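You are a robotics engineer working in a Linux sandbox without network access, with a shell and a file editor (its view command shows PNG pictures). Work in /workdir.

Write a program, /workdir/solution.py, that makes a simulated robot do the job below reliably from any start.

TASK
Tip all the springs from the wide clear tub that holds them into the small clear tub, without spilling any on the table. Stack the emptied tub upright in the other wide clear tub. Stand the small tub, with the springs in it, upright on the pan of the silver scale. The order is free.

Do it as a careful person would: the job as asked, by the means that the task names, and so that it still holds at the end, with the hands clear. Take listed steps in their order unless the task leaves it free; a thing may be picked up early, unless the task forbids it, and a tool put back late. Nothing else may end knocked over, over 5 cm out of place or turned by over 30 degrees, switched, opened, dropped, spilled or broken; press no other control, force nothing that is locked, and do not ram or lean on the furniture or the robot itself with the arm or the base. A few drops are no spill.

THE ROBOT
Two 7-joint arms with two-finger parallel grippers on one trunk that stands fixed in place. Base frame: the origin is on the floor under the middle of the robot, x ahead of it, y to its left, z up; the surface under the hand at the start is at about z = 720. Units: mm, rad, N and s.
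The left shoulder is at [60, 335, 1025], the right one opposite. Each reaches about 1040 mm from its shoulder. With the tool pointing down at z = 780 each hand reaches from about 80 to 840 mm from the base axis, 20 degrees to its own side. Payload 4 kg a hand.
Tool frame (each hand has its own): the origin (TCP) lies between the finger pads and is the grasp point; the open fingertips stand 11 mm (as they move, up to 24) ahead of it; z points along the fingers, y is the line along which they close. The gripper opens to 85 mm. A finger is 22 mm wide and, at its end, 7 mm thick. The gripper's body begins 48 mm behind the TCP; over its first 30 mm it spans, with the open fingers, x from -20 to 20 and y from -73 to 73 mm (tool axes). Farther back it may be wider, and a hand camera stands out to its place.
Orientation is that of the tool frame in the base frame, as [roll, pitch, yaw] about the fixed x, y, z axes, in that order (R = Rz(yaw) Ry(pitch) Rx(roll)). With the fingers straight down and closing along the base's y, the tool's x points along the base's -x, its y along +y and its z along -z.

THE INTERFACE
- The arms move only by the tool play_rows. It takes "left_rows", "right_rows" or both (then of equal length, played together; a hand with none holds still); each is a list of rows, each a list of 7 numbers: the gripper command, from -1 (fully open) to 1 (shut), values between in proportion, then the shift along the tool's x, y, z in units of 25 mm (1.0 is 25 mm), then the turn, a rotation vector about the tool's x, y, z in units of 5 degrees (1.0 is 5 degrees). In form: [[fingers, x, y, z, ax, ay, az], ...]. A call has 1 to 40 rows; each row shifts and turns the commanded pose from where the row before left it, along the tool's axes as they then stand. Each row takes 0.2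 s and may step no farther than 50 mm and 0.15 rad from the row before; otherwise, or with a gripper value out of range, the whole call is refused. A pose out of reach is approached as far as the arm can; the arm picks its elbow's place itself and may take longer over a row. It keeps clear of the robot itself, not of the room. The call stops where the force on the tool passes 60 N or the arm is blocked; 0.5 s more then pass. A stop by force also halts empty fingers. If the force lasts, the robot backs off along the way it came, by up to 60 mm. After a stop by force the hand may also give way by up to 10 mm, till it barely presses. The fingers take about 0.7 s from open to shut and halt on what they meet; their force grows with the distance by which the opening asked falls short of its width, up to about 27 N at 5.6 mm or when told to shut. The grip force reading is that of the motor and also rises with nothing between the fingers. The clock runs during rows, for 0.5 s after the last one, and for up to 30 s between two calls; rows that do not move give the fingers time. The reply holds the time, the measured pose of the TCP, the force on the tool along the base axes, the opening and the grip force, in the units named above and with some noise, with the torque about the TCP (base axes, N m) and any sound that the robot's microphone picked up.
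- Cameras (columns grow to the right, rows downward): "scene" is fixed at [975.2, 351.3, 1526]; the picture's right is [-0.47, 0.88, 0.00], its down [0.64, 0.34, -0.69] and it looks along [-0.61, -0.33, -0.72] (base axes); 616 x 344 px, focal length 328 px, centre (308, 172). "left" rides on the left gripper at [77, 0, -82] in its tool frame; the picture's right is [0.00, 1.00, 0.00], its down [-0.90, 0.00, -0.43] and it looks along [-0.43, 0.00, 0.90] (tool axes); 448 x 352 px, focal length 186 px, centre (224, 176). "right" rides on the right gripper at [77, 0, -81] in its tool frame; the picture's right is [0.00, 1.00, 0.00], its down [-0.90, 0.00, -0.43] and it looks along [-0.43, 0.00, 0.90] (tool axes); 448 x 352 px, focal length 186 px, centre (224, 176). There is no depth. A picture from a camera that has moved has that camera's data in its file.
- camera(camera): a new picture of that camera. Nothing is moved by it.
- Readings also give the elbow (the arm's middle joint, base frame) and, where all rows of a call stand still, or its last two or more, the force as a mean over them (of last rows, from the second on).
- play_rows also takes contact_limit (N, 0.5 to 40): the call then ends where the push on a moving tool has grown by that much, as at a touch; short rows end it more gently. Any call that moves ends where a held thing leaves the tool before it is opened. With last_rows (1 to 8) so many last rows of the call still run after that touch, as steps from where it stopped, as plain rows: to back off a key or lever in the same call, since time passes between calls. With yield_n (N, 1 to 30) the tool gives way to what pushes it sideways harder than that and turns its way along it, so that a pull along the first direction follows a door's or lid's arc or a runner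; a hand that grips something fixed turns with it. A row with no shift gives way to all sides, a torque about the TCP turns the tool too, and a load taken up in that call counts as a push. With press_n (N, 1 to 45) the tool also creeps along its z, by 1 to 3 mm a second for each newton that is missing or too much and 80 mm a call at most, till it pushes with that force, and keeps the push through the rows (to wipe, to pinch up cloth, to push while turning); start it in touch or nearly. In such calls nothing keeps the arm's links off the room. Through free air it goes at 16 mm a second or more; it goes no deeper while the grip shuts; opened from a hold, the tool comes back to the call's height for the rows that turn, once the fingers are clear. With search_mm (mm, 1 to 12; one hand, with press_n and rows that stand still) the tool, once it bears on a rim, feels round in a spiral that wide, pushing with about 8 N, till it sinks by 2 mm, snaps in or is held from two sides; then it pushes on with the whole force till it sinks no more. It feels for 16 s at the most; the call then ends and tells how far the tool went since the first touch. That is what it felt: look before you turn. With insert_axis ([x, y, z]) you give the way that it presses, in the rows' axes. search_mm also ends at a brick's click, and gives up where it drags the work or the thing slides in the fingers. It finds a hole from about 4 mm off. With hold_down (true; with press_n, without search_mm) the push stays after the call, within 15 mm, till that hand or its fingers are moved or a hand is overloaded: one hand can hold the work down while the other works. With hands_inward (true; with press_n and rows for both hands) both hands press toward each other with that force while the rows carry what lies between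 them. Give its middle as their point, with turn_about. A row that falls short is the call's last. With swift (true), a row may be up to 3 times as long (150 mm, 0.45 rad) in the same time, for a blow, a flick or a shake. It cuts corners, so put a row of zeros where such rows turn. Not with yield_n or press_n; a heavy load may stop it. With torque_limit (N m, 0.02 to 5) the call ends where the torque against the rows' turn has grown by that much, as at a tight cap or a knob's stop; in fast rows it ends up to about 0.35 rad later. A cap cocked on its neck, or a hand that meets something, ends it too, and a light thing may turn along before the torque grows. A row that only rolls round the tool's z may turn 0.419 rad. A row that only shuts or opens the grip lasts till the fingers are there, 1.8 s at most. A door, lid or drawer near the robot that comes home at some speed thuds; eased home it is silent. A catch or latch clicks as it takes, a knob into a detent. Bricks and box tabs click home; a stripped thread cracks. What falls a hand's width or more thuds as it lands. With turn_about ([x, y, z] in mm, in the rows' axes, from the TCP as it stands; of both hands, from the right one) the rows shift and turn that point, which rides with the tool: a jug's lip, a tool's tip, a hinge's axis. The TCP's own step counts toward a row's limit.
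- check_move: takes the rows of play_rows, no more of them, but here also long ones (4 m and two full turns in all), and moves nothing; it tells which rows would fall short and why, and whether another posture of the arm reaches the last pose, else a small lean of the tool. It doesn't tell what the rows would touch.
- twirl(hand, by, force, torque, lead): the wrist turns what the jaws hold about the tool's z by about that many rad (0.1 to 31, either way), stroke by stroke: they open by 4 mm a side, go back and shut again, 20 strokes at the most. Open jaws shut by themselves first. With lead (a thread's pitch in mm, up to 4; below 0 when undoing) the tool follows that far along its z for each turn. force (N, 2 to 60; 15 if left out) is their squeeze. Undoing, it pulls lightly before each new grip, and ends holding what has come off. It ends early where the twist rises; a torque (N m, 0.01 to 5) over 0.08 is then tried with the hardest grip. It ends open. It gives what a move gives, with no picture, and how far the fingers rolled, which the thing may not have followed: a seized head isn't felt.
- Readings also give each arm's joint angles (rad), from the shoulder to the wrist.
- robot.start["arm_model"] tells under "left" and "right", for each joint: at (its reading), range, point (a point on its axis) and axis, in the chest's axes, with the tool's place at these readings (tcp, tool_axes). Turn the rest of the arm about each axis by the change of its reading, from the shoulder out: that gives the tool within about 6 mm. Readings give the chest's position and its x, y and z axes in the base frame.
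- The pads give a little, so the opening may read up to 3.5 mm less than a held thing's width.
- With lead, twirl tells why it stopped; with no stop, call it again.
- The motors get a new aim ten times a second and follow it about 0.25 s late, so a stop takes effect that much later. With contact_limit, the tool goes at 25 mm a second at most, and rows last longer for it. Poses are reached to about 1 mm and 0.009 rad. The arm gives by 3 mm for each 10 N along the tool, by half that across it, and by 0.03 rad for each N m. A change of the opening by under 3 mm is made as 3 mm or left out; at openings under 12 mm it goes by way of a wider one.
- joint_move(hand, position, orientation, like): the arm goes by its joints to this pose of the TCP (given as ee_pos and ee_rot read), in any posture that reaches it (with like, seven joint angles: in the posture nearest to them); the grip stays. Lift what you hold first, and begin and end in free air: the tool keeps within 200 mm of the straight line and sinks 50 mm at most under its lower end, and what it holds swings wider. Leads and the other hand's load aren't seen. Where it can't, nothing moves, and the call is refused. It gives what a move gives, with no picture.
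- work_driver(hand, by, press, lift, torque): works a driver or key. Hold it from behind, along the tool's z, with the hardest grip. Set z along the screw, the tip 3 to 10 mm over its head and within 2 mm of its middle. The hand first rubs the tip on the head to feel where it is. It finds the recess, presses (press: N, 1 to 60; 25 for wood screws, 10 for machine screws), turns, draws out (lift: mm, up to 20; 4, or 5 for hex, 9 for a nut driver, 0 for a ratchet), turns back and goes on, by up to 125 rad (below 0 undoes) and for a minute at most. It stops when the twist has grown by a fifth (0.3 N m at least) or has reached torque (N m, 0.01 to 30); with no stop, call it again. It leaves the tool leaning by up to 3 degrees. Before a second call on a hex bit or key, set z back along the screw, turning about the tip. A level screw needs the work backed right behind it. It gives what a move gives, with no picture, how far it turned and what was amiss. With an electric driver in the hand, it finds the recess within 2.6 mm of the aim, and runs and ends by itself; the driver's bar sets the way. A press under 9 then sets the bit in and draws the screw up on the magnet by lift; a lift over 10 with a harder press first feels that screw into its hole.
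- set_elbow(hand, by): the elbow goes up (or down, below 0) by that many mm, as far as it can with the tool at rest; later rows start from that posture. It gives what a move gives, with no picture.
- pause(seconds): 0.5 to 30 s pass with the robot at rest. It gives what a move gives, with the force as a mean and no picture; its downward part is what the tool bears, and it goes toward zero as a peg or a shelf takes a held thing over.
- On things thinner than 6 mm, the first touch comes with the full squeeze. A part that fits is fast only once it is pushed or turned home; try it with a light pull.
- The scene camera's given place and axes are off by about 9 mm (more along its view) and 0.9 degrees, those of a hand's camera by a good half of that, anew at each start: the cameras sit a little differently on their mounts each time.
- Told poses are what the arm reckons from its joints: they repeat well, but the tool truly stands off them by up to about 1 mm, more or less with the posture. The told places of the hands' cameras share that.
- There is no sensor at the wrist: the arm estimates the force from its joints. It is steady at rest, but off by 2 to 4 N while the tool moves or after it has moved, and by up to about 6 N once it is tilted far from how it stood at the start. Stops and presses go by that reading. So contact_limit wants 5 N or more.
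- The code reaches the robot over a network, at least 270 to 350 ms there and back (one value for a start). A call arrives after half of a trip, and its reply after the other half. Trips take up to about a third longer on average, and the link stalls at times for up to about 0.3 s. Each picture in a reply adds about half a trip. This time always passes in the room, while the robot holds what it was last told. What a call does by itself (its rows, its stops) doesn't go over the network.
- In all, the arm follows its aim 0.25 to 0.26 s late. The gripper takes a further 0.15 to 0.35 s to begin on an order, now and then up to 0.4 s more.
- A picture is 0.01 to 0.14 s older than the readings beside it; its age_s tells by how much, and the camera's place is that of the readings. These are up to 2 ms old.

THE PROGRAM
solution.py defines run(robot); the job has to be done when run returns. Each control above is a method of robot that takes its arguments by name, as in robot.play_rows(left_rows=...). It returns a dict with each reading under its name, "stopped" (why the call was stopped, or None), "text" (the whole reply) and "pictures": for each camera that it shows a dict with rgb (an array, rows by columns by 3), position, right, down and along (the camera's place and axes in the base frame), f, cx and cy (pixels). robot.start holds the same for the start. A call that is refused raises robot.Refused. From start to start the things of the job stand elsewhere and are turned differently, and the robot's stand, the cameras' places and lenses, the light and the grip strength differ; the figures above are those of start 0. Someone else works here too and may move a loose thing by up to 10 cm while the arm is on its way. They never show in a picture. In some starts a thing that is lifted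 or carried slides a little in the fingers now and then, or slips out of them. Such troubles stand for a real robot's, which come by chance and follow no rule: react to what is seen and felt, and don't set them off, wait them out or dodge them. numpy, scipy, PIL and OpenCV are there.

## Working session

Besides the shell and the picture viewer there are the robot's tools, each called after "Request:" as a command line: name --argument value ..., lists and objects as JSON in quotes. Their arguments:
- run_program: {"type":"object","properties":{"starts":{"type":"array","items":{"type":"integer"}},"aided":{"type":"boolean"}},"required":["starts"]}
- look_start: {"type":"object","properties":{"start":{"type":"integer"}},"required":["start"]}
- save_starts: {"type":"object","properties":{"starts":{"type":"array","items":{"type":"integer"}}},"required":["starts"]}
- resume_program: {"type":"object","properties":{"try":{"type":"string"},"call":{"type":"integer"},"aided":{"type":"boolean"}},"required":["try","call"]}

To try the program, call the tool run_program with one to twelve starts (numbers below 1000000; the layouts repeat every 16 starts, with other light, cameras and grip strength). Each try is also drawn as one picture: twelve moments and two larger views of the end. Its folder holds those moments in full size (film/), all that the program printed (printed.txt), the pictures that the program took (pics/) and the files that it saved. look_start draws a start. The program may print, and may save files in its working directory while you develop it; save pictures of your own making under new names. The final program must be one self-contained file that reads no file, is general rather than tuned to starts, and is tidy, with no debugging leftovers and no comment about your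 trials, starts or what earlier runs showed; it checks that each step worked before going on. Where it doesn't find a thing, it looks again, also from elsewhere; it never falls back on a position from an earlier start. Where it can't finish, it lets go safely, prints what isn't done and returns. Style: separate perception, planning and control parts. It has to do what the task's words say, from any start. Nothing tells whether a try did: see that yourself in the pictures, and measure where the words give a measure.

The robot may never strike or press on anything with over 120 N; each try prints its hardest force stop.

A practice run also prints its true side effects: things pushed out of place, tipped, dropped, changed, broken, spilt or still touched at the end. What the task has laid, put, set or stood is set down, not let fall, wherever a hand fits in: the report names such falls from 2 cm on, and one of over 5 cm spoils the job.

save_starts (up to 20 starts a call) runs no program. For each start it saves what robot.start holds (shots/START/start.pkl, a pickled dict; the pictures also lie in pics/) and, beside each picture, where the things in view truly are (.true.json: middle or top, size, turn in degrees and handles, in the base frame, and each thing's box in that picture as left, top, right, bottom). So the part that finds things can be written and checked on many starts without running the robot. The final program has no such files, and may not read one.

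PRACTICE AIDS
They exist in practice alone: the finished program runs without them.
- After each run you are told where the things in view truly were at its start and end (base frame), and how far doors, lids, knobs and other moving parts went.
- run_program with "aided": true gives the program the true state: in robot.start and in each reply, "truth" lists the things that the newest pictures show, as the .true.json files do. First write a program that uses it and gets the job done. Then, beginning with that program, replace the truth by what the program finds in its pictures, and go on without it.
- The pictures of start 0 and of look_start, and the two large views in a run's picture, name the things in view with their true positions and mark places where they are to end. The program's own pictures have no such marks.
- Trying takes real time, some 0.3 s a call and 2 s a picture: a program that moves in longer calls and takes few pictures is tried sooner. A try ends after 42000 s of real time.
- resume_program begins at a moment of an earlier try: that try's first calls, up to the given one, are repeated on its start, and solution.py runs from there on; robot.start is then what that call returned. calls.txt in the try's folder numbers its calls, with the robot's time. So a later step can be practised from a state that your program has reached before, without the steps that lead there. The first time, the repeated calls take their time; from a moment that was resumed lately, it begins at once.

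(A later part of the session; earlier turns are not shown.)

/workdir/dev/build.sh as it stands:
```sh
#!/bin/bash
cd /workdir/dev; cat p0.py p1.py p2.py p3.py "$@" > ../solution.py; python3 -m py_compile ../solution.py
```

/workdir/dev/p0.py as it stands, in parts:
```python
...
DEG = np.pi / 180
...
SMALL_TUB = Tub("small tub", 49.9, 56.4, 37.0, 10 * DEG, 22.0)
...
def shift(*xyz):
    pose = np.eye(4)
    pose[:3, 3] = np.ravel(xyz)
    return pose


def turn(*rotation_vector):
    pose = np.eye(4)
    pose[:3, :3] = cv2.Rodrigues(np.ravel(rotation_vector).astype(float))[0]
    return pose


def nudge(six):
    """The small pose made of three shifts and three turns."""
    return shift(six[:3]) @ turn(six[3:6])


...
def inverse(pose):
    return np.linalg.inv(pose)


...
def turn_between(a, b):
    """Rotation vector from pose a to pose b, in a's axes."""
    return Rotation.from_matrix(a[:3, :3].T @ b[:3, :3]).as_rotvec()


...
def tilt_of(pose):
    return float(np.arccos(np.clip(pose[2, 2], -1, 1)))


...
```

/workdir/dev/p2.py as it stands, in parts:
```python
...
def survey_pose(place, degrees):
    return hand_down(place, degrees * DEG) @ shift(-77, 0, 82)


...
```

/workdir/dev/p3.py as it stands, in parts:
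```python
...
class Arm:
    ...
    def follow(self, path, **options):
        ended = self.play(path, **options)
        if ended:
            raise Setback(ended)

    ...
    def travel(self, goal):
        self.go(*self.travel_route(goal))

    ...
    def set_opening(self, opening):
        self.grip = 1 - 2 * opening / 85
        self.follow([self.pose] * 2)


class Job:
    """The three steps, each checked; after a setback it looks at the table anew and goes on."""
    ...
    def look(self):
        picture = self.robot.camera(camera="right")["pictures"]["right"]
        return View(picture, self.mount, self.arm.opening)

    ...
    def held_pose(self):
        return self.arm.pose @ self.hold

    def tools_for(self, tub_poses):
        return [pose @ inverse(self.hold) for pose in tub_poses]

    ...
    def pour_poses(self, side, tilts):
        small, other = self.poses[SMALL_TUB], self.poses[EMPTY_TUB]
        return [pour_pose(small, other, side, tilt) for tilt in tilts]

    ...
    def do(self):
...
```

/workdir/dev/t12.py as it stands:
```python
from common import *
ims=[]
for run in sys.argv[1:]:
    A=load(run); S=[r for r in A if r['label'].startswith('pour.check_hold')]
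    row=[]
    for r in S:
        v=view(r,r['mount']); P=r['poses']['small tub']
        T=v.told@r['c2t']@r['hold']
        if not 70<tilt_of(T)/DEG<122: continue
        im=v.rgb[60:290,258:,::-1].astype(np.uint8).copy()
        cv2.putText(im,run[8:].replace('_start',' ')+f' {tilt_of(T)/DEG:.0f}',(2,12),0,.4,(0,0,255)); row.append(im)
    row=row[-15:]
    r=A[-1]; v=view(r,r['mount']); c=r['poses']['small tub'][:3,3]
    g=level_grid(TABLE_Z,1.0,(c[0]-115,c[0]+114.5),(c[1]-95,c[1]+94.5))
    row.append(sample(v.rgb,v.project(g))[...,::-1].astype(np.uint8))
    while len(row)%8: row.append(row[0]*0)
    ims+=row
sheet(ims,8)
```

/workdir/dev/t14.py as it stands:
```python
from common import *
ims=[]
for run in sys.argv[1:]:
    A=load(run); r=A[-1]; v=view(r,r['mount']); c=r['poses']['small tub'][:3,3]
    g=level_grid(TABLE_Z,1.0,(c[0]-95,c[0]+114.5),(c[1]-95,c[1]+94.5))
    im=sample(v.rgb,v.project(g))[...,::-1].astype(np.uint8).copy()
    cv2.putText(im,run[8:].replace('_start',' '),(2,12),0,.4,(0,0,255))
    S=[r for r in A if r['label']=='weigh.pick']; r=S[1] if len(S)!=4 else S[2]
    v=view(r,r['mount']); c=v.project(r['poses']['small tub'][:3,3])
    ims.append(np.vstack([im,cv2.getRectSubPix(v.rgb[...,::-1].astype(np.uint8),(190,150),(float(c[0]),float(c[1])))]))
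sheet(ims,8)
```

Request:
run_program --starts '[106,123,36,43]' --aided true

```text
start 106: the program ran to its end; ended at 209 s after 97 calls; force stops 0; side effects: none; picture: runs/023_start106/film.png
truly, at the start (base frame, mm): clear spring tub middle [272.0, 189.0, 751.0], turned 4.0 degrees; small packing tub middle [380.0, -138.0, 748.0], turned 180.0 degrees; empty clear tub middle [577.0, -224.0, 751.0], turned -67.0 degrees; small scale pan top [690.0, 2.0, 738.0], turned 180.0 degrees; cord lock barrel middle [401.0, 147.0, 725.0], turned 165.0 degrees; cord lock barrel middle [444.0, 189.0, 725.0], turned -124.0 degrees; cord lock barrel middle [463.0, 204.0, 725.0], turned -46.0 degrees; cord lock barrel middle [483.0, 203.0, 725.0], turned 14.0 degrees; cord lock barrel middle [363.0, -48.0, 725.0], turned -85.0 degrees; small scale tare button middle [635.0, 106.0, 739.0], slid to -0.0 (shut 0.0, open 2.0); cord lock barrel middle [495.0, 237.0, 731.0], turned 115.0 degrees; cord lock barrel middle [502.0, 276.0, 750.0], turned 127.0 degrees; cord lock barrel middle [521.0, 279.0, 752.0], turned -160.0 degrees; cord lock barrel middle [475.0, 236.0, 725.0], turned -37.0 degrees; cord lock barrel middle [514.0, 254.0, 737.0], turned -25.0 degrees; cord lock barrel middle [290.0, 20.0, 725.0], turned 180.0 degrees
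truly, at the end (base frame, mm): clear spring tub middle [576.0, -223.0, 775.0], turned -44.0 degrees; small packing tub middle [690.0, 0.0, 766.0], turned 178.0 degrees; empty clear tub middle [576.0, -223.0, 751.0], turned -66.0 degrees; small scale pan top [690.0, 2.0, 738.0], turned 180.0 degrees; steel spring middle [327.0, -151.0, 722.0], turned -144.0 degrees; steel spring middle [314.0, -148.0, 722.0], turned -104.0 degrees; steel spring middle [318.0, -166.0, 722.0], turned 55.0 degrees; steel spring middle [305.0, -168.0, 722.0], turned 83.0 degrees; cord lock barrel middle [363.0, -48.0, 725.0], turned -85.0 degrees; cord lock barrel middle [330.0, -56.0, 725.0], turned -5.0 degrees; cord lock barrel middle [297.0, -61.0, 725.0], turned -145.0 degrees; cord lock button middle [349.0, -281.0, 729.0], slid to -0.0 (shut 0.0, open 5.0); cord lock barrel middle [289.0, -26.0, 725.0], turned 93.0 degrees; finished cord lock middle [338.0, -285.0, 729.0], turned 108.0 degrees; cord lock plunger middle [453.0, 0.0, 723.0], turned 111.0 degrees; cord lock button middle [305.0, -291.0, 729.0], slid to -0.0 (shut 0.0, open 5.0)
truly, parts that move: small scale tare button slides from 0 (shut) to 2 (open) mm: -0 at the start, -0 to -0 on the way, -0 at the end; cord lock button slides from 0 (shut) to 5 (open) mm: -0 at the start, -0 to -0 on the way, -0 at the end

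start 123: the program ran to its end; ended at 199 s after 97 calls; force stops 0; side effects: none; picture: runs/023_start123/film.png
truly, at the start (base frame, mm): clear spring tub middle [334.0, 229.0, 751.0], turned -179.0 degrees; small packing tub middle [430.0, -138.0, 748.0], turned 180.0 degrees; empty clear tub middle [679.0, -220.0, 751.0], turned -91.0 degrees; small scale pan top [740.0, 2.0, 738.0], turned 180.0 degrees; cord lock barrel middle [451.0, 147.0, 725.0], turned 165.0 degrees; cord lock barrel middle [494.0, 189.0, 725.0], turned -124.0 degrees; cord lock barrel middle [513.0, 204.0, 725.0], turned -46.0 degrees; cord lock barrel middle [340.0, 20.0, 725.0], turned 180.0 degrees; cord lock barrel middle [533.0, 203.0, 725.0], turned 14.0 degrees; finished cord lock middle [388.0, -285.0, 729.0], turned 108.0 degrees; cord lock barrel middle [413.0, -48.0, 725.0], turned -85.0 degrees; finished cord lock middle [345.0, -285.0, 729.0], turned 62.0 degrees; cord lock barrel middle [545.0, 237.0, 731.0], turned 115.0 degrees; cord lock barrel middle [525.0, 236.0, 725.0], turned -37.0 degrees; green parts tray middle [345.0, -305.0, 737.0], turned -178.0 degrees; cord lock barrel middle [380.0, -56.0, 725.0], turned -5.0 degrees
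truly, at the end (base frame, mm): clear spring tub middle [681.0, -220.0, 775.0], turned 133.0 degrees; small packing tub middle [739.0, 5.0, 766.0], turned -178.0 degrees; empty clear tub middle [681.0, -220.0, 751.0], turned -92.0 degrees; small scale pan top [740.0, 2.0, 738.0], turned 180.0 degrees; steel spring middle [377.0, -151.0, 722.0], turned -144.0 degrees; steel spring middle [387.0, -176.0, 722.0], turned 167.0 degrees; steel spring middle [364.0, -148.0, 722.0], turned -104.0 degrees; steel spring middle [368.0, -166.0, 722.0], turned 55.0 degrees; steel spring middle [355.0, -168.0, 722.0], turned 83.0 degrees; cord lock barrel middle [413.0, -48.0, 725.0], turned -85.0 degrees; cord lock barrel middle [380.0, -56.0, 725.0], turned -5.0 degrees; cord lock barrel middle [347.0, -61.0, 725.0], turned -145.0 degrees; cord lock button middle [399.0, -281.0, 729.0], slid to -0.0 (shut 0.0, open 5.0); cord lock barrel middle [339.0, -26.0, 725.0], turned 93.0 degrees; finished cord lock middle [388.0, -285.0, 729.0], turned 108.0 degrees; cord lock plunger middle [503.0, 0.0, 723.0], turned 111.0 degrees
truly, parts that move: small scale tare button slides from 0 (shut) to 2 (open) mm: -0 at the start, -0 to -0 on the way, -0 at the end; cord lock button slides from 0 (shut) to 5 (open) mm: -0 at the start, -0 to -0 on the way, -0 at the end

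start 36: the program crashed; ended at 109 s after 53 calls; force stops 0; side effects: spring tub is still touched; picture: runs/023_start36/film.png
truly, at the start (base frame, mm): clear spring tub middle [316.0, 236.0, 751.0], turned 68.0 degrees; small packing tub middle [430.0, -87.0, 748.0], turned -180.0 degrees; empty clear tub middle [664.0, -131.0, 751.0], turned -2.0 degrees; small scale pan top [740.0, 52.0, 738.0], turned -180.0 degrees; cord lock barrel middle [451.0, 197.0, 725.0], turned 165.0 degrees; cord lock barrel middle [494.0, 239.0, 725.0], turned -123.0 degrees; cord lock barrel middle [340.0, 70.0, 725.0], turned -180.0 degrees; cord lock barrel middle [413.0, 2.0, 725.0], turned -85.0 degrees; cord lock barrel middle [513.0, 254.0, 725.0], turned -46.0 degrees; cord lock barrel middle [380.0, -6.0, 725.0], turned -5.0 degrees; cord lock barrel middle [339.0, 24.0, 725.0], turned 93.0 degrees; cord lock barrel middle [533.0, 253.0, 725.0], turned 14.0 degrees; cord lock barrel middle [300.0, 70.0, 725.0], turned -180.0 degrees; finished cord lock middle [388.0, -235.0, 729.0], turned 108.0 degrees; cord lock barrel middle [347.0, -10.0, 725.0], turned -145.0 degrees; cord lock barrel middle [545.0, 287.0, 731.0], turned 115.0 degrees
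truly, at the end (base frame, mm): clear spring tub middle [437.0, -69.0, 856.0], turned 61.0 degrees; small packing tub middle [430.0, -87.0, 748.0], turned 180.0 degrees; empty clear tub middle [664.0, -131.0, 751.0], turned -2.0 degrees; small scale pan top [740.0, 52.0, 738.0], turned -180.0 degrees; finished cord lock middle [388.0, -235.0, 729.0], turned 108.0 degrees; cord lock barrel middle [413.0, 2.0, 725.0], turned -85.0 degrees; finished cord lock middle [345.0, -235.0, 729.0], turned 62.0 degrees; cord lock barrel middle [380.0, -6.0, 725.0], turned -5.0 degrees; cord lock barrel middle [347.0, -10.0, 725.0], turned -145.0 degrees; finished cord lock middle [388.0, -275.0, 729.0], turned 77.0 degrees; green parts tray middle [345.0, -255.0, 737.0], turned -178.0 degrees; finished cord lock middle [302.0, -235.0, 729.0], turned -113.0 degrees; finished cord lock middle [345.0, -275.0, 729.0], turned 107.0 degrees; cord lock barrel middle [339.0, 24.0, 725.0], turned 93.0 degrees; cord lock plunger middle [503.0, 50.0, 723.0], turned 111.0 degrees; cord lock plunger middle [548.0, 37.0, 723.0], turned -136.0 degrees
truly, parts that move: small scale tare button slides from 0 (shut) to 2 (open) mm: -0 at the start, -0 to -0 on the way, -0 at the end
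Traceback (most recent call last):
  File "solution.py", line 1240, in run
    try: globals().get('experiment', Job.do)(job[0])
         ~~~~~~~~~~~~~~~~~~~~~~~~~~~~~~~~~~~^^^^^^^^
  File "solution.py", line 1271, in experiment
    job.pour(); job.stack(); job.weigh()
    ~~~~~~~~^^
  File "solution.py", line 1078, in pour
    self.require_firm_hold()
    ~~~~~~~~~~~~~~~~~~~~~~^^
  File "solution.py", line 896, in require_firm_hold
    raise Setback(f"the {self.held.name} has slid in the fingers")
<run_path>.Setback: the spring tub has slid in the fingers

start 43: the program ran to its end; ended at 198 s after 97 calls; force stops 0; side effects: none; picture: runs/023_start43/film.png
truly, at the start (base frame, mm): clear spring tub middle [334.0, 229.0, 751.0], turned -179.0 degrees; small packing tub middle [430.0, -137.0, 748.0], turned -180.0 degrees; empty clear tub middle [679.0, -220.0, 751.0], turned -91.0 degrees; small scale pan top [740.0, 2.0, 738.0], turned 180.0 degrees; cord lock barrel middle [451.0, 147.0, 725.0], turned 165.0 degrees; cord lock barrel middle [494.0, 189.0, 725.0], turned -123.0 degrees; cord lock barrel middle [340.0, 20.0, 725.0], turned -180.0 degrees; cord lock barrel middle [513.0, 204.0, 725.0], turned -46.0 degrees; finished cord lock middle [388.0, -285.0, 729.0], turned 108.0 degrees; cord lock barrel middle [413.0, -48.0, 725.0], turned -85.0 degrees; cord lock barrel middle [533.0, 203.0, 725.0], turned 14.0 degrees; finished cord lock middle [345.0, -285.0, 729.0], turned 62.0 degrees; green parts tray middle [345.0, -305.0, 737.0], turned -178.0 degrees; cord lock barrel middle [380.0, -56.0, 725.0], turned -5.0 degrees; finished cord lock middle [388.0, -325.0, 729.0], turned 77.0 degrees; cord lock barrel middle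 [339.0, -26.0, 725.0], turned 93.0 degrees
truly, at the end (base frame, mm): clear spring tub middle [680.0, -220.0, 775.0], turned 133.0 degrees; small packing tub middle [738.0, 0.0, 766.0], turned 178.0 degrees; empty clear tub middle [680.0, -219.0, 751.0], turned -92.0 degrees; small scale pan top [740.0, 2.0, 738.0], turned -180.0 degrees; steel spring middle [377.0, -151.0, 722.0], turned -144.0 degrees; steel spring middle [365.0, -148.0, 722.0], turned -104.0 degrees; steel spring middle [368.0, -166.0, 722.0], turned 55.0 degrees; steel spring middle [355.0, -168.0, 722.0], turned 83.0 degrees; cord lock barrel middle [413.0, -48.0, 725.0], turned -85.0 degrees; cord lock barrel middle [380.0, -56.0, 725.0], turned -5.0 degrees; cord lock barrel middle [347.0, -60.0, 725.0], turned -145.0 degrees; cord lock button middle [399.0, -281.0, 729.0], slid to -0.0 (shut 0.0, open 5.0); cord lock barrel middle [339.0, -26.0, 725.0], turned 93.0 degrees; finished cord lock middle [388.0, -285.0, 729.0], turned 108.0 degrees; cord lock plunger middle [503.0, 0.0, 723.0], turned 111.0 degrees; cord lock button middle [355.0, -291.0, 729.0], slid to -0.0 (shut 0.0, open 5.0)
truly, parts that move: small scale tare button slides from 0 (shut) to 2 (open) mm: -0 at the start, -0 to -0 on the way, -0 at the end; cord lock button slides from 0 (shut) to 5 (open) mm: -0 at the start, -0 to -0 on the way, -0 at the end
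```

```bash
cd /workdir/dev && python3 t14.py ../runs/022* ../runs/023*; grep -h "^JIG" ../runs/022*/solution.py ../runs/023*/solution.py
```

```text
JIG, SIDE_OFF = 6.0, -8.0
JIG, SIDE_OFF = 6.0, -8.0
JIG, SIDE_OFF = 6.0, -8.0
JIG, SIDE_OFF = 6.0, -8.0
JIG, SIDE_OFF = 0.0, -8.0
JIG, SIDE_OFF = 0.0, -8.0
JIG, SIDE_OFF = 0.0, -8.0
JIG, SIDE_OFF = 0.0, -8.0Traceback (most recent call last):
  File "/workdir/dev/t14.py", line 8, in <module>
    S=[r for r in A if r['label']=='weigh.pick']; r=S[1] if len(S)!=4 else S[2]
                                                    ~^^^
IndexError: list index out of range
```

View /tmp/m.png

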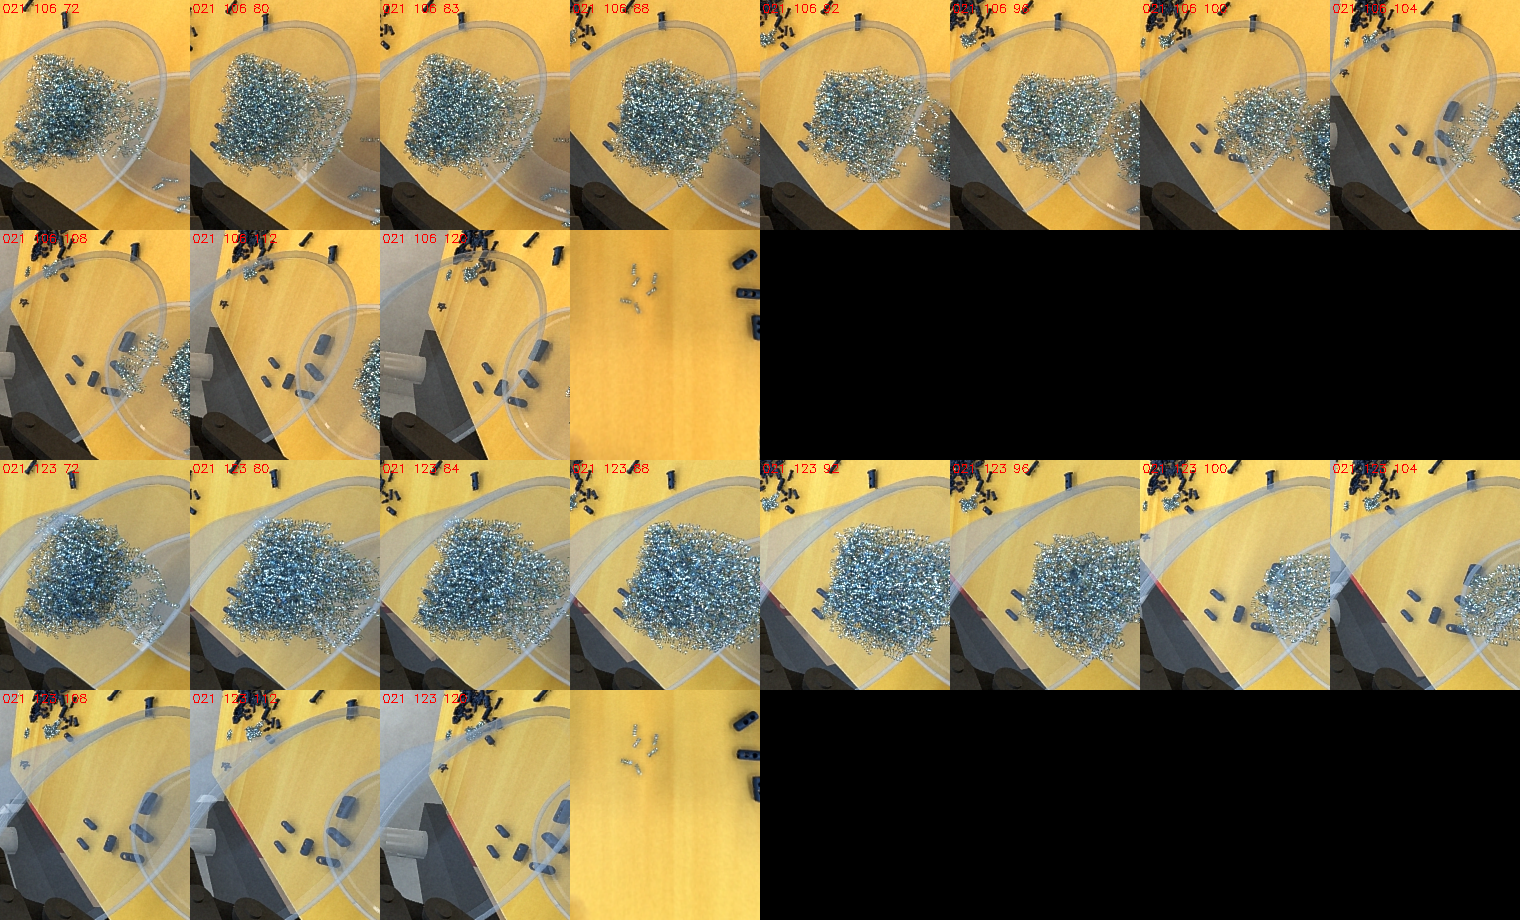

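```bash
cd /workdir/dev && sed -i "s/^    A=load(run); r=A\[-1\]; /    A=load(run); r=A[-1]\n    if r['label']: continue\n    /" t14.py && python3 t14.py ../runs/022* ../runs/023*; grep -E "belief|SNAP" ../runs/023_start36/log.txt | tail -22 | cut -c1-170
```

```text
33 SNAP 12 pour.check_hold clear s[429, -4, 838]/50 small p[430, -87, 748]/0 empty c[664, -131, 751]/0
   belief oth[663, -132, 782]/0 sma[429, -88, 776]/0 held mid[428, -3, 840]/50 depth 19.2 swing [-1.6, 1.2, -0.5]
35 SNAP 13 pour.check_hold clear s[433, -15, 842]/61 small p[430, -87, 748]/0 empty c[664, -131, 751]/0
   belief oth[663, -132, 782]/0 sma[429, -88, 776]/0 held mid[432, -14, 844]/61 depth 18.4 swing [-1.6, 1.5, -0.5]
37 SNAP 14 pour.check_hold clear s[431, -22, 844]/72 small p[430, -87, 748]/0 empty c[664, -131, 751]/0
   belief oth[663, -132, 782]/0 sma[430, -88, 776]/0 held mid[430, -21, 846]/72 depth 18.0 swing [-1.5, 1.7, -0.6]
39 SNAP 15 pour.check_hold clear s[434, -34, 845]/79 small p[430, -87, 748]/0 empty c[664, -131, 751]/0
   belief oth[663, -132, 782]/0 sma[429, -88, 776]/0 held mid[433, -33, 847]/80 depth 18.0 swing [-1.6, 1.7, -0.6]
41 SNAP 16 pour.check_hold clear s[433, -38, 846]/84 small p[430, -87, 748]/0 empty c[664, -131, 751]/0
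   belief oth[663, -132, 782]/0 sma[430, -88, 776]/0 held mid[432, -37, 848]/84 depth 18.2 swing [-1.4, 1.6, -0.5]
43 SNAP 17 pour.check_hold clear s[434, -42, 848]/87 small p[430, -87, 748]/0 empty c[664, -131, 751]/0
   belief oth[663, -132, 782]/0 sma[429, -88, 775]/0 held mid[433, -41, 850]/88 depth 18.0 swing [-1.4, 1.6, -0.5]
45 SNAP 18 pour.check_hold clear s[434, -48, 850]/89 small p[430, -87, 748]/0 empty c[664, -131, 751]/0
   belief oth[663, -132, 782]/0 sma[429, -88, 775]/0 held mid[434, -48, 851]/90 depth 15.7 swing [-1.2, 4.2, -0.5]
47 SNAP 19 pour.check_hold clear s[435, -52, 853]/95 small p[430, -87, 748]/0 empty c[664, -131, 751]/0
   belief oth[663, -132, 782]/0 sma[429, -88, 775]/0 held mid[434, -52, 854]/96 depth 14.7 swing [-1.2, 4.5, -0.6]
49 SNAP 20 pour.check_hold clear s[434, -58, 855]/100 small p[430, -87, 748]/0 empty c[664, -131, 751]/0
   belief oth[663, -132, 782]/0 sma[429, -88, 775]/0 held mid[434, -57, 856]/100 depth 14.7 swing [-1.0, 4.3, -0.6]
51 SNAP 21 pour.check_hold clear s[435, -64, 856]/103 small p[430, -87, 748]/0 empty c[664, -131, 751]/0
   belief oth[663, -132, 782]/0 sma[429, -88, 775]/0 held mid[434, -63, 857]/104 depth 14.3 swing [-1.0, 4.4, -0.6]
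53 SNAP 22 pour.check_hold clear s[437, -68, 856]/108 small p[430, -87, 748]/0 empty c[664, -131, 751]/0
   belief oth[663, -132, 782]/0 sma[430, -88, 775]/0 held mid[435, -68, 857]/108 depth 13.8 swing [-0.9, 4.6, -0.7] pan [733.5  51.  738. ]
```

View /tmp/m.png

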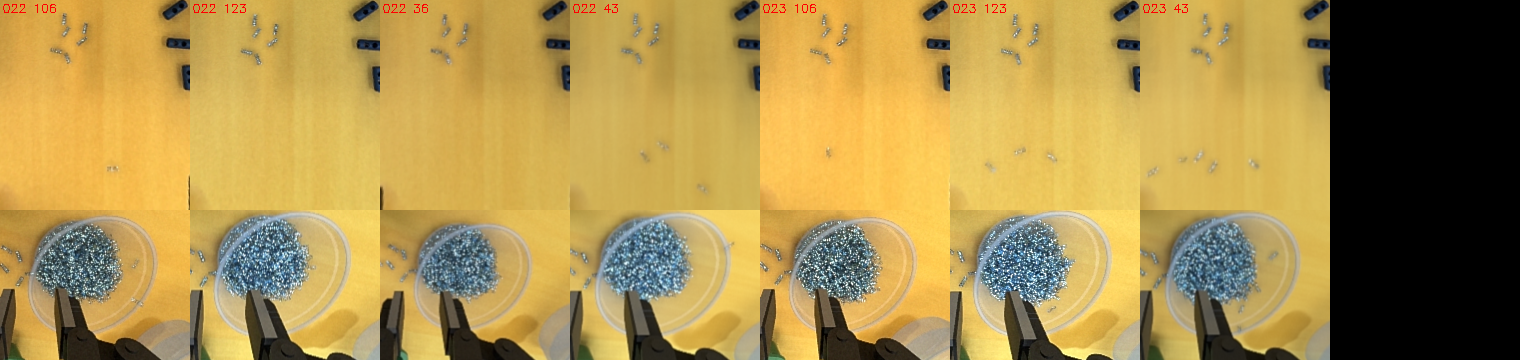

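```bash
cd /workdir/dev && cat > e8.py <<'E'

JIG, ROLL, STEP, SIDE_OFF = 10.0, 0.0, 0.2, -12.0
POUR_TILTS = np.array([30, 50, 62, *range(72, 113, 4), 120, 128, 134, 140]) * DEG
_pp = pour_pose
def pour_pose(small, other, heading, tilt):
    return _pp(small, other, heading, tilt) @ shift(0, SIDE_OFF, 0)
def _tip(self, goal, step):
    side, tilt = self.pouring
    on = 70 * DEG < tilt < goal < 113 * DEG
    if on: step = STEP * DEG
    tilts = np.linspace(tilt, goal, int(np.ceil(abs(goal - tilt) / step)) + 2)
    tubs = self.pour_poses(side, tilts)
    way = np.array([np.cos(side), np.sin(side), 0])
    swing = on * (-1.0) ** np.arange(len(tubs)); swing[[0, -1]] = 0
    path = self.tools_for([shift(way * JIG * s) @ p @ turn(0, 0, ROLL * DEG * s) for s, p in zip(swing, tubs)])
    error = inverse(path[0]) @ self.arm.pose
    six = np.append(error[:3, 3], turn_between(path[0], self.arm.pose))
    fade = np.clip(1 - np.arange(len(path)) / min(5, len(path) - 1), 0, 1)
    path = [pose @ nudge(share * six) for pose, share in zip(path, fade)][1:]
    try:
        self.arm.follow(path)
    finally:
        self.pouring = side, tilt_of(self.held_pose())
Job.tip = _tip
def experiment(job):
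    _w = job.weigh; was = []
    def weigh(): was.append(job.poses[SMALL_TUB][:3, 3].copy()); _w()
    job.weigh = weigh
    job.do(); was = was[0]
    job.arm.travel(survey_pose((was[0] - 70, was[1], 930), 0))
    job.arm.set_opening(85)
    job.poses[SMALL_TUB] = shift(was)
    job.look()
E
./build.sh rec.py e8.py
```

```text
(no output)
```

Request:
run_program --starts '[106,123,43]' --aided true

```text
start 106: the program ran to its end; ended at 234 s after 100 calls; force stops 0; side effects: none; picture: runs/024_start106/film.png
truly, at the start (base frame, mm): clear spring tub middle [272.0, 189.0, 751.0], turned 4.0 degrees; small packing tub middle [380.0, -138.0, 748.0], turned 180.0 degrees; empty clear tub middle [577.0, -224.0, 751.0], turned -67.0 degrees; small scale pan top [690.0, 2.0, 738.0], turned 180.0 degrees; cord lock barrel middle [401.0, 147.0, 725.0], turned 165.0 degrees; cord lock barrel middle [444.0, 189.0, 725.0], turned -124.0 degrees; cord lock barrel middle [463.0, 204.0, 725.0], turned -46.0 degrees; cord lock barrel middle [483.0, 203.0, 725.0], turned 14.0 degrees; cord lock barrel middle [363.0, -48.0, 725.0], turned -85.0 degrees; small scale tare button middle [635.0, 106.0, 739.0], slid to -0.0 (shut 0.0, open 2.0); cord lock barrel middle [495.0, 237.0, 731.0], turned 115.0 degrees; cord lock barrel middle [502.0, 276.0, 750.0], turned 127.0 degrees; cord lock barrel middle [521.0, 279.0, 752.0], turned -160.0 degrees; cord lock barrel middle [475.0, 236.0, 725.0], turned -37.0 degrees; cord lock barrel middle [514.0, 254.0, 737.0], turned -25.0 degrees; cord lock barrel middle [290.0, 20.0, 725.0], turned 180.0 degrees
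truly, at the end (base frame, mm): clear spring tub middle [579.0, -223.0, 775.0], turned -45.0 degrees; small packing tub middle [689.0, 1.0, 766.0], turned 177.0 degrees; empty clear tub middle [579.0, -223.0, 751.0], turned -67.0 degrees; small scale pan top [690.0, 2.0, 738.0], turned 180.0 degrees; steel spring middle [327.0, -151.0, 722.0], turned -144.0 degrees; steel spring middle [337.0, -176.0, 722.0], turned 167.0 degrees; steel spring middle [314.0, -148.0, 722.0], turned -104.0 degrees; steel spring middle [305.0, -168.0, 722.0], turned 83.0 degrees; cord lock barrel middle [363.0, -48.0, 725.0], turned -85.0 degrees; cord lock barrel middle [330.0, -56.0, 725.0], turned -5.0 degrees; cord lock barrel middle [297.0, -61.0, 725.0], turned -145.0 degrees; cord lock button middle [349.0, -281.0, 729.0], slid to -0.0 (shut 0.0, open 5.0); finished cord lock middle [338.0, -285.0, 729.0], turned 108.0 degrees; cord lock barrel middle [289.0, -26.0, 725.0], turned 93.0 degrees; cord lock plunger middle [453.0, 0.0, 723.0], turned 111.0 degrees; cord lock button middle [305.0, -291.0, 729.0], slid to -0.0 (shut 0.0, open 5.0)
truly, parts that move: small scale tare button slides from 0 (shut) to 2 (open) mm: -0 at the start, -0 to -0 on the way, -0 at the end; cord lock button slides from 0 (shut) to 5 (open) mm: -0 at the start, -0 to -0 on the way, -0 at the end
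Done.

start 123: the program ran to its end; ended at 240 s after 106 calls; force stops 0; side effects: none; picture: runs/024_start123/film.png
truly, at the start (base frame, mm): clear spring tub middle [334.0, 229.0, 751.0], turned -179.0 degrees; small packing tub middle [430.0, -138.0, 748.0], turned 180.0 degrees; empty clear tub middle [679.0, -220.0, 751.0], turned -91.0 degrees; small scale pan top [740.0, 2.0, 738.0], turned 180.0 degrees; cord lock barrel middle [451.0, 147.0, 725.0], turned 165.0 degrees; cord lock barrel middle [494.0, 189.0, 725.0], turned -124.0 degrees; cord lock barrel middle [513.0, 204.0, 725.0], turned -46.0 degrees; cord lock barrel middle [340.0, 20.0, 725.0], turned 180.0 degrees; cord lock barrel middle [533.0, 203.0, 725.0], turned 14.0 degrees; finished cord lock middle [388.0, -285.0, 729.0], turned 108.0 degrees; cord lock barrel middle [413.0, -48.0, 725.0], turned -85.0 degrees; finished cord lock middle [345.0, -285.0, 729.0], turned 62.0 degrees; cord lock barrel middle [545.0, 237.0, 731.0], turned 115.0 degrees; cord lock barrel middle [525.0, 236.0, 725.0], turned -37.0 degrees; green parts tray middle [345.0, -305.0, 737.0], turned -178.0 degrees; cord lock barrel middle [380.0, -56.0, 725.0], turned -5.0 degrees
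truly, at the end (base frame, mm): clear spring tub middle [681.0, -219.0, 777.0], turned 129.0 degrees; small packing tub middle [739.0, 1.0, 766.0], turned 179.0 degrees; empty clear tub middle [680.0, -219.0, 751.0], turned -91.0 degrees; small scale pan top [740.0, 2.0, 738.0], turned 180.0 degrees; steel spring middle [394.0, -165.0, 722.0], turned 110.0 degrees; steel spring middle [387.0, -176.0, 722.0], turned 167.0 degrees; steel spring middle [377.0, -151.0, 722.0], turned -144.0 degrees; steel spring middle [364.0, -148.0, 722.0], turned -104.0 degrees; steel spring middle [368.0, -166.0, 722.0], turned 55.0 degrees; steel spring middle [355.0, -168.0, 722.0], turned 83.0 degrees; cord lock barrel middle [413.0, -48.0, 725.0], turned -85.0 degrees; cord lock barrel middle [380.0, -56.0, 725.0], turned -5.0 degrees; cord lock barrel middle [347.0, -61.0, 725.0], turned -145.0 degrees; cord lock button middle [399.0, -281.0, 729.0], slid to -0.0 (shut 0.0, open 5.0); finished cord lock middle [388.0, -285.0, 729.0], turned 108.0 degrees; cord lock barrel middle [339.0, -26.0, 725.0], turned 93.0 degrees
truly, parts that move: small scale tare button slides from 0 (shut) to 2 (open) mm: -0 at the start, -0 to -0 on the way, -0 at the end; cord lock button slides from 0 (shut) to 5 (open) mm: -0 at the start, -0 to -0 on the way, -0 at the end
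Done.

start 43: the program ran to its end; ended at 221 s after 100 calls; force stops 0; side effects: none; picture: runs/024_start43/film.png
truly, at the start (base frame, mm): clear spring tub middle [334.0, 229.0, 751.0], turned -179.0 degrees; small packing tub middle [430.0, -137.0, 748.0], turned -180.0 degrees; empty clear tub middle [679.0, -220.0, 751.0], turned -91.0 degrees; small scale pan top [740.0, 2.0, 738.0], turned 180.0 degrees; cord lock barrel middle [451.0, 147.0, 725.0], turned 165.0 degrees; cord lock barrel middle [494.0, 189.0, 725.0], turned -123.0 degrees; cord lock barrel middle [340.0, 20.0, 725.0], turned -180.0 degrees; cord lock barrel middle [513.0, 204.0, 725.0], turned -46.0 degrees; finished cord lock middle [388.0, -285.0, 729.0], turned 108.0 degrees; cord lock barrel middle [413.0, -48.0, 725.0], turned -85.0 degrees; cord lock barrel middle [533.0, 203.0, 725.0], turned 14.0 degrees; finished cord lock middle [345.0, -285.0, 729.0], turned 62.0 degrees; green parts tray middle [345.0, -305.0, 737.0], turned -178.0 degrees; cord lock barrel middle [380.0, -56.0, 725.0], turned -5.0 degrees; finished cord lock middle [388.0, -325.0, 729.0], turned 77.0 degrees; cord lock barrel middle [339.0, -26.0, 725.0], turned 93.0 degrees
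truly, at the end (base frame, mm): clear spring tub middle [679.0, -220.0, 775.0], turned 134.0 degrees; small packing tub middle [739.0, 0.0, 766.0], turned 178.0 degrees; empty clear tub middle [679.0, -221.0, 751.0], turned -91.0 degrees; small scale pan top [740.0, 2.0, 738.0], turned -180.0 degrees; steel spring middle [377.0, -151.0, 722.0], turned -144.0 degrees; steel spring middle [387.0, -176.0, 722.0], turned 167.0 degrees; steel spring middle [365.0, -148.0, 722.0], turned -104.0 degrees; steel spring middle [368.0, -166.0, 722.0], turned 55.0 degrees; steel spring middle [355.0, -168.0, 722.0], turned 83.0 degrees; cord lock barrel middle [413.0, -48.0, 725.0], turned -85.0 degrees; cord lock barrel middle [380.0, -56.0, 725.0], turned -5.0 degrees; cord lock barrel middle [347.0, -60.0, 725.0], turned -145.0 degrees; cord lock button middle [399.0, -281.0, 729.0], slid to -0.0 (shut 0.0, open 5.0); finished cord lock middle [388.0, -285.0, 729.0], turned 108.0 degrees; cord lock barrel middle [339.0, -26.0, 725.0], turned 93.0 degrees; cord lock plunger middle [503.0, 0.0, 723.0], turned 111.0 degrees
truly, parts that move: small scale tare button slides from 0 (shut) to 2 (open) mm: -0 at the start, -0 to -0 on the way, -0 at the end; cord lock button slides from 0 (shut) to 5 (open) mm: -0 at the start, -0 to -0 on the way, -0 at the end
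Done.
```

```bash
cd /workdir/dev && sed -i 's/^JIG, ROLL.*/JIG, ROLL, STEP, SIDE_OFF = 0.0, 4.0, 0.2, -12.0/' e8.py && ./build.sh rec.py e8.py
```

```text
(no output)
```

Request:
run_program --starts '[106,123,43]' --aided true

```text
start 106: the program ran to its end; ended at 234 s after 100 calls; force stops 0; side effects: none; picture: runs/025_start106/film.png
truly, at the start (base frame, mm): clear spring tub middle [272.0, 189.0, 751.0], turned 4.0 degrees; small packing tub middle [380.0, -138.0, 748.0], turned 180.0 degrees; empty clear tub middle [577.0, -224.0, 751.0], turned -67.0 degrees; small scale pan top [690.0, 2.0, 738.0], turned 180.0 degrees; cord lock barrel middle [401.0, 147.0, 725.0], turned 165.0 degrees; cord lock barrel middle [444.0, 189.0, 725.0], turned -124.0 degrees; cord lock barrel middle [463.0, 204.0, 725.0], turned -46.0 degrees; cord lock barrel middle [483.0, 203.0, 725.0], turned 14.0 degrees; cord lock barrel middle [363.0, -48.0, 725.0], turned -85.0 degrees; small scale tare button middle [635.0, 106.0, 739.0], slid to -0.0 (shut 0.0, open 2.0); cord lock barrel middle [495.0, 237.0, 731.0], turned 115.0 degrees; cord lock barrel middle [502.0, 276.0, 750.0], turned 127.0 degrees; cord lock barrel middle [521.0, 279.0, 752.0], turned -160.0 degrees; cord lock barrel middle [475.0, 236.0, 725.0], turned -37.0 degrees; cord lock barrel middle [514.0, 254.0, 737.0], turned -25.0 degrees; cord lock barrel middle [290.0, 20.0, 725.0], turned 180.0 degrees
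truly, at the end (base frame, mm): clear spring tub middle [575.0, -225.0, 775.0], turned -45.0 degrees; small packing tub middle [689.0, 1.0, 766.0], turned 176.0 degrees; empty clear tub middle [576.0, -225.0, 751.0], turned -68.0 degrees; small scale pan top [690.0, 2.0, 738.0], turned 180.0 degrees; steel spring middle [327.0, -151.0, 722.0], turned -144.0 degrees; steel spring middle [314.0, -148.0, 722.0], turned -104.0 degrees; steel spring middle [318.0, -166.0, 722.0], turned 55.0 degrees; steel spring middle [305.0, -168.0, 722.0], turned 83.0 degrees; cord lock barrel middle [363.0, -48.0, 725.0], turned -85.0 degrees; cord lock barrel middle [330.0, -56.0, 725.0], turned -5.0 degrees; cord lock barrel middle [297.0, -61.0, 725.0], turned -145.0 degrees; cord lock button middle [349.0, -281.0, 729.0], slid to -0.0 (shut 0.0, open 5.0); cord lock barrel middle [289.0, -26.0, 725.0], turned 93.0 degrees; finished cord lock middle [338.0, -285.0, 729.0], turned 108.0 degrees; cord lock plunger middle [453.0, 0.0, 723.0], turned 111.0 degrees; cord lock button middle [305.0, -291.0, 729.0], slid to -0.0 (shut 0.0, open 5.0)
truly, parts that move: small scale tare button slides from 0 (shut) to 2 (open) mm: -0 at the start, -0 to -0 on the way, -0 at the end; cord lock button slides from 0 (shut) to 5 (open) mm: -0 at the start, -0 to -0 on the way, -0 at the end
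Done.

start 123: the program ran to its end; ended at 363 s after 160 calls; force stops 0; side effects: none; picture: runs/025_start123/film.png
truly, at the start (base frame, mm): clear spring tub middle [334.0, 229.0, 751.0], turned -179.0 degrees; small packing tub middle [430.0, -138.0, 748.0], turned 180.0 degrees; empty clear tub middle [679.0, -220.0, 751.0], turned -91.0 degrees; small scale pan top [740.0, 2.0, 738.0], turned 180.0 degrees; cord lock barrel middle [451.0, 147.0, 725.0], turned 165.0 degrees; cord lock barrel middle [494.0, 189.0, 725.0], turned -124.0 degrees; cord lock barrel middle [513.0, 204.0, 725.0], turned -46.0 degrees; cord lock barrel middle [340.0, 20.0, 725.0], turned 180.0 degrees; cord lock barrel middle [533.0, 203.0, 725.0], turned 14.0 degrees; finished cord lock middle [388.0, -285.0, 729.0], turned 108.0 degrees; cord lock barrel middle [413.0, -48.0, 725.0], turned -85.0 degrees; finished cord lock middle [345.0, -285.0, 729.0], turned 62.0 degrees; cord lock barrel middle [545.0, 237.0, 731.0], turned 115.0 degrees; cord lock barrel middle [525.0, 236.0, 725.0], turned -37.0 degrees; green parts tray middle [345.0, -305.0, 737.0], turned -178.0 degrees; cord lock barrel middle [380.0, -56.0, 725.0], turned -5.0 degrees
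truly, at the end (base frame, mm): clear spring tub middle [675.0, -220.0, 777.0], turned 129.0 degrees; small packing tub middle [738.0, 3.0, 766.0], turned -175.0 degrees; empty clear tub middle [675.0, -220.0, 751.0], turned -92.0 degrees; small scale pan top [740.0, 2.0, 738.0], turned 180.0 degrees; steel spring middle [394.0, -165.0, 722.0], turned 110.0 degrees; steel spring middle [387.0, -176.0, 722.0], turned 167.0 degrees; steel spring middle [377.0, -151.0, 722.0], turned -144.0 degrees; steel spring middle [364.0, -148.0, 722.0], turned -104.0 degrees; steel spring middle [368.0, -166.0, 722.0], turned 55.0 degrees; steel spring middle [355.0, -168.0, 722.0], turned 83.0 degrees; cord lock barrel middle [413.0, -48.0, 725.0], turned -85.0 degrees; cord lock barrel middle [380.0, -56.0, 725.0], turned -5.0 degrees; cord lock barrel middle [347.0, -61.0, 725.0], turned -145.0 degrees; cord lock button middle [399.0, -281.0, 729.0], slid to -0.0 (shut 0.0, open 5.0); finished cord lock middle [388.0, -285.0, 729.0], turned 108.0 degrees; cord lock barrel middle [339.0, -26.0, 725.0], turned 93.0 degrees
truly, parts that move: small scale tare button slides from 0 (shut) to 2 (open) mm: -0 at the start, -0 to -0 on the way, -0 at the end; cord lock button slides from 0 (shut) to 5 (open) mm: -0 at the start, -0 to -0 on the way, -0 at the end
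Setback: the spring tub has slid in the fingers
Done.

start 43: the program ran to its end; ended at 223 s after 100 calls; force stops 0; side effects: none; picture: runs/025_start43/film.png
truly, at the start (base frame, mm): clear spring tub middle [334.0, 229.0, 751.0], turned -179.0 degrees; small packing tub middle [430.0, -137.0, 748.0], turned -180.0 degrees; empty clear tub middle [679.0, -220.0, 751.0], turned -91.0 degrees; small scale pan top [740.0, 2.0, 738.0], turned 180.0 degrees; cord lock barrel middle [451.0, 147.0, 725.0], turned 165.0 degrees; cord lock barrel middle [494.0, 189.0, 725.0], turned -123.0 degrees; cord lock barrel middle [340.0, 20.0, 725.0], turned -180.0 degrees; cord lock barrel middle [513.0, 204.0, 725.0], turned -46.0 degrees; finished cord lock middle [388.0, -285.0, 729.0], turned 108.0 degrees; cord lock barrel middle [413.0, -48.0, 725.0], turned -85.0 degrees; cord lock barrel middle [533.0, 203.0, 725.0], turned 14.0 degrees; finished cord lock middle [345.0, -285.0, 729.0], turned 62.0 degrees; green parts tray middle [345.0, -305.0, 737.0], turned -178.0 degrees; cord lock barrel middle [380.0, -56.0, 725.0], turned -5.0 degrees; finished cord lock middle [388.0, -325.0, 729.0], turned 77.0 degrees; cord lock barrel middle [339.0, -26.0, 725.0], turned 93.0 degrees
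truly, at the end (base frame, mm): clear spring tub middle [680.0, -221.0, 775.0], turned 132.0 degrees; small packing tub middle [738.0, 0.0, 766.0], turned 179.0 degrees; empty clear tub middle [680.0, -221.0, 751.0], turned -93.0 degrees; small scale pan top [740.0, 2.0, 738.0], turned -180.0 degrees; steel spring middle [394.0, -165.0, 722.0], turned 110.0 degrees; steel spring middle [377.0, -151.0, 722.0], turned -144.0 degrees; steel spring middle [387.0, -176.0, 722.0], turned 167.0 degrees; steel spring middle [365.0, -148.0, 722.0], turned -104.0 degrees; steel spring middle [368.0, -166.0, 722.0], turned 55.0 degrees; steel spring middle [355.0, -168.0, 722.0], turned 83.0 degrees; cord lock barrel middle [413.0, -48.0, 725.0], turned -85.0 degrees; cord lock barrel middle [380.0, -56.0, 725.0], turned -5.0 degrees; cord lock barrel middle [347.0, -60.0, 725.0], turned -145.0 degrees; cord lock button middle [399.0, -281.0, 729.0], slid to -0.0 (shut 0.0, open 5.0); cord lock barrel middle [339.0, -26.0, 725.0], turned 93.0 degrees; finished cord lock middle [388.0, -285.0, 729.0], turned 108.0 degrees
truly, parts that move: small scale tare button slides from 0 (shut) to 2 (open) mm: -0 at the start, -0 to -0 on the way, -0 at the end; cord lock button slides from 0 (shut) to 5 (open) mm: -0 at the start, -0 to -0 on the way, -0 at the end
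Done.
```

```bash
cd /workdir/dev && python3 t12.py ../runs/024_start106 ../runs/025_start106 && cp /tmp/m.png /tmp/a.png && python3 t14.py ../runs/024* ../runs/025* && python3 -c "
import cv2,numpy as np
cv2.imwrite('/tmp/m.png',np.vstack([cv2.imread('/tmp/a.png'),cv2.imread('/tmp/m.png')]))"
```

```text
Traceback (most recent call last):
  File "/workdir/dev/t14.py", line 10, in <module>
    S=[r for r in A if r['label']=='weigh.pick']; r=S[1] if len(S)!=4 else S[2]
                                                    ~^^^
IndexError: list index out of range
```

View /tmp/m.png

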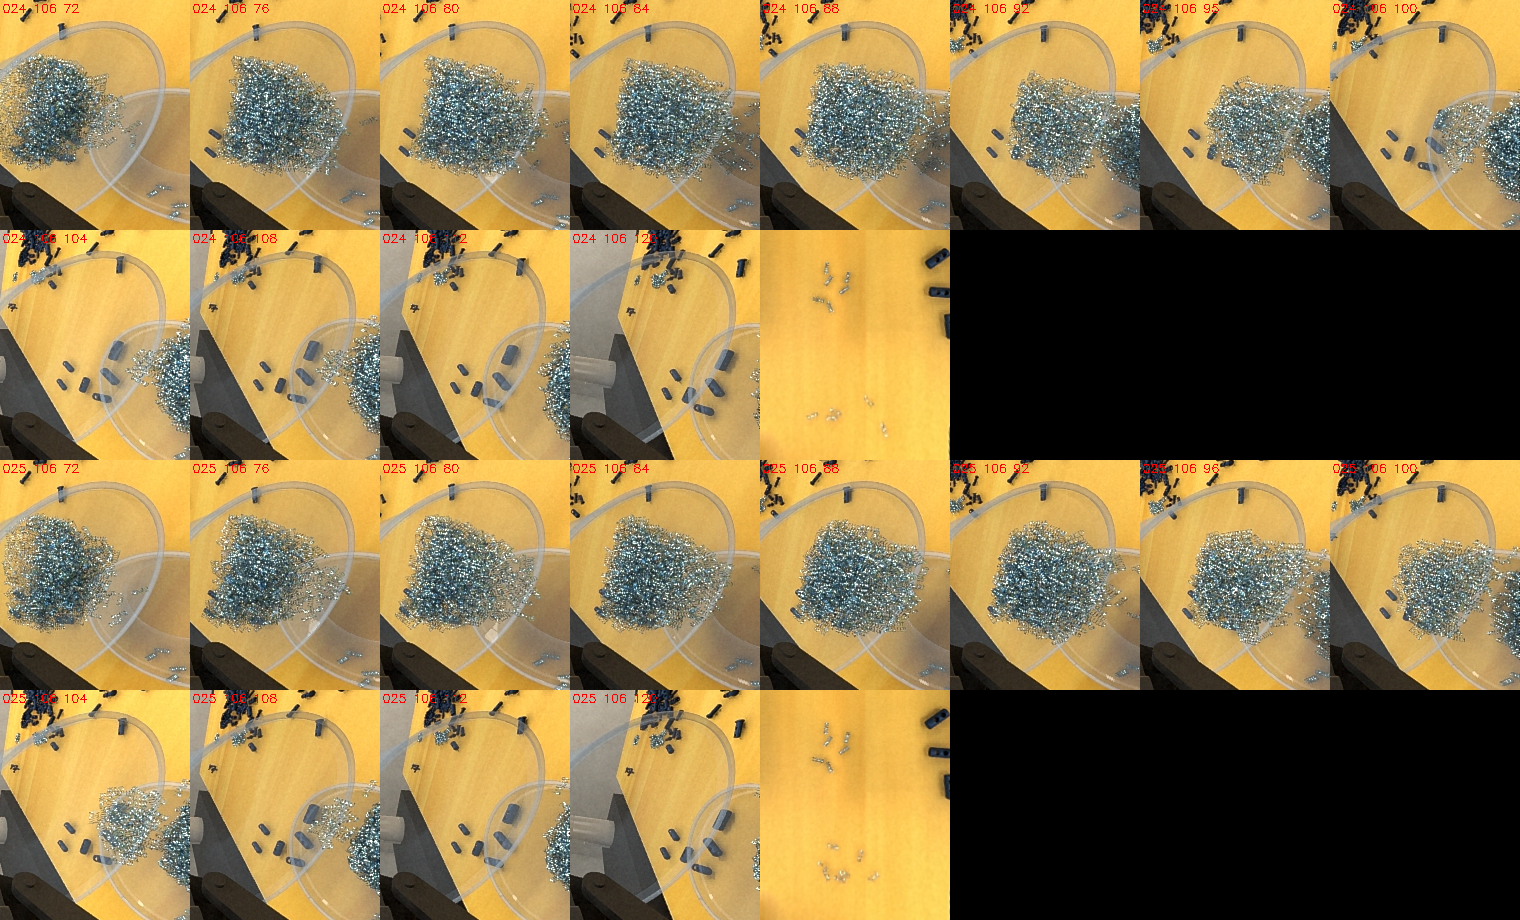

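```bash
cd /workdir/dev && sed -i "s/r\['label'\]=='weigh.pick'/r['label'].endswith('weigh.pick')/" t14.py && python3 t14.py ../runs/024* ../runs/025*
```

```text
(no output)
```

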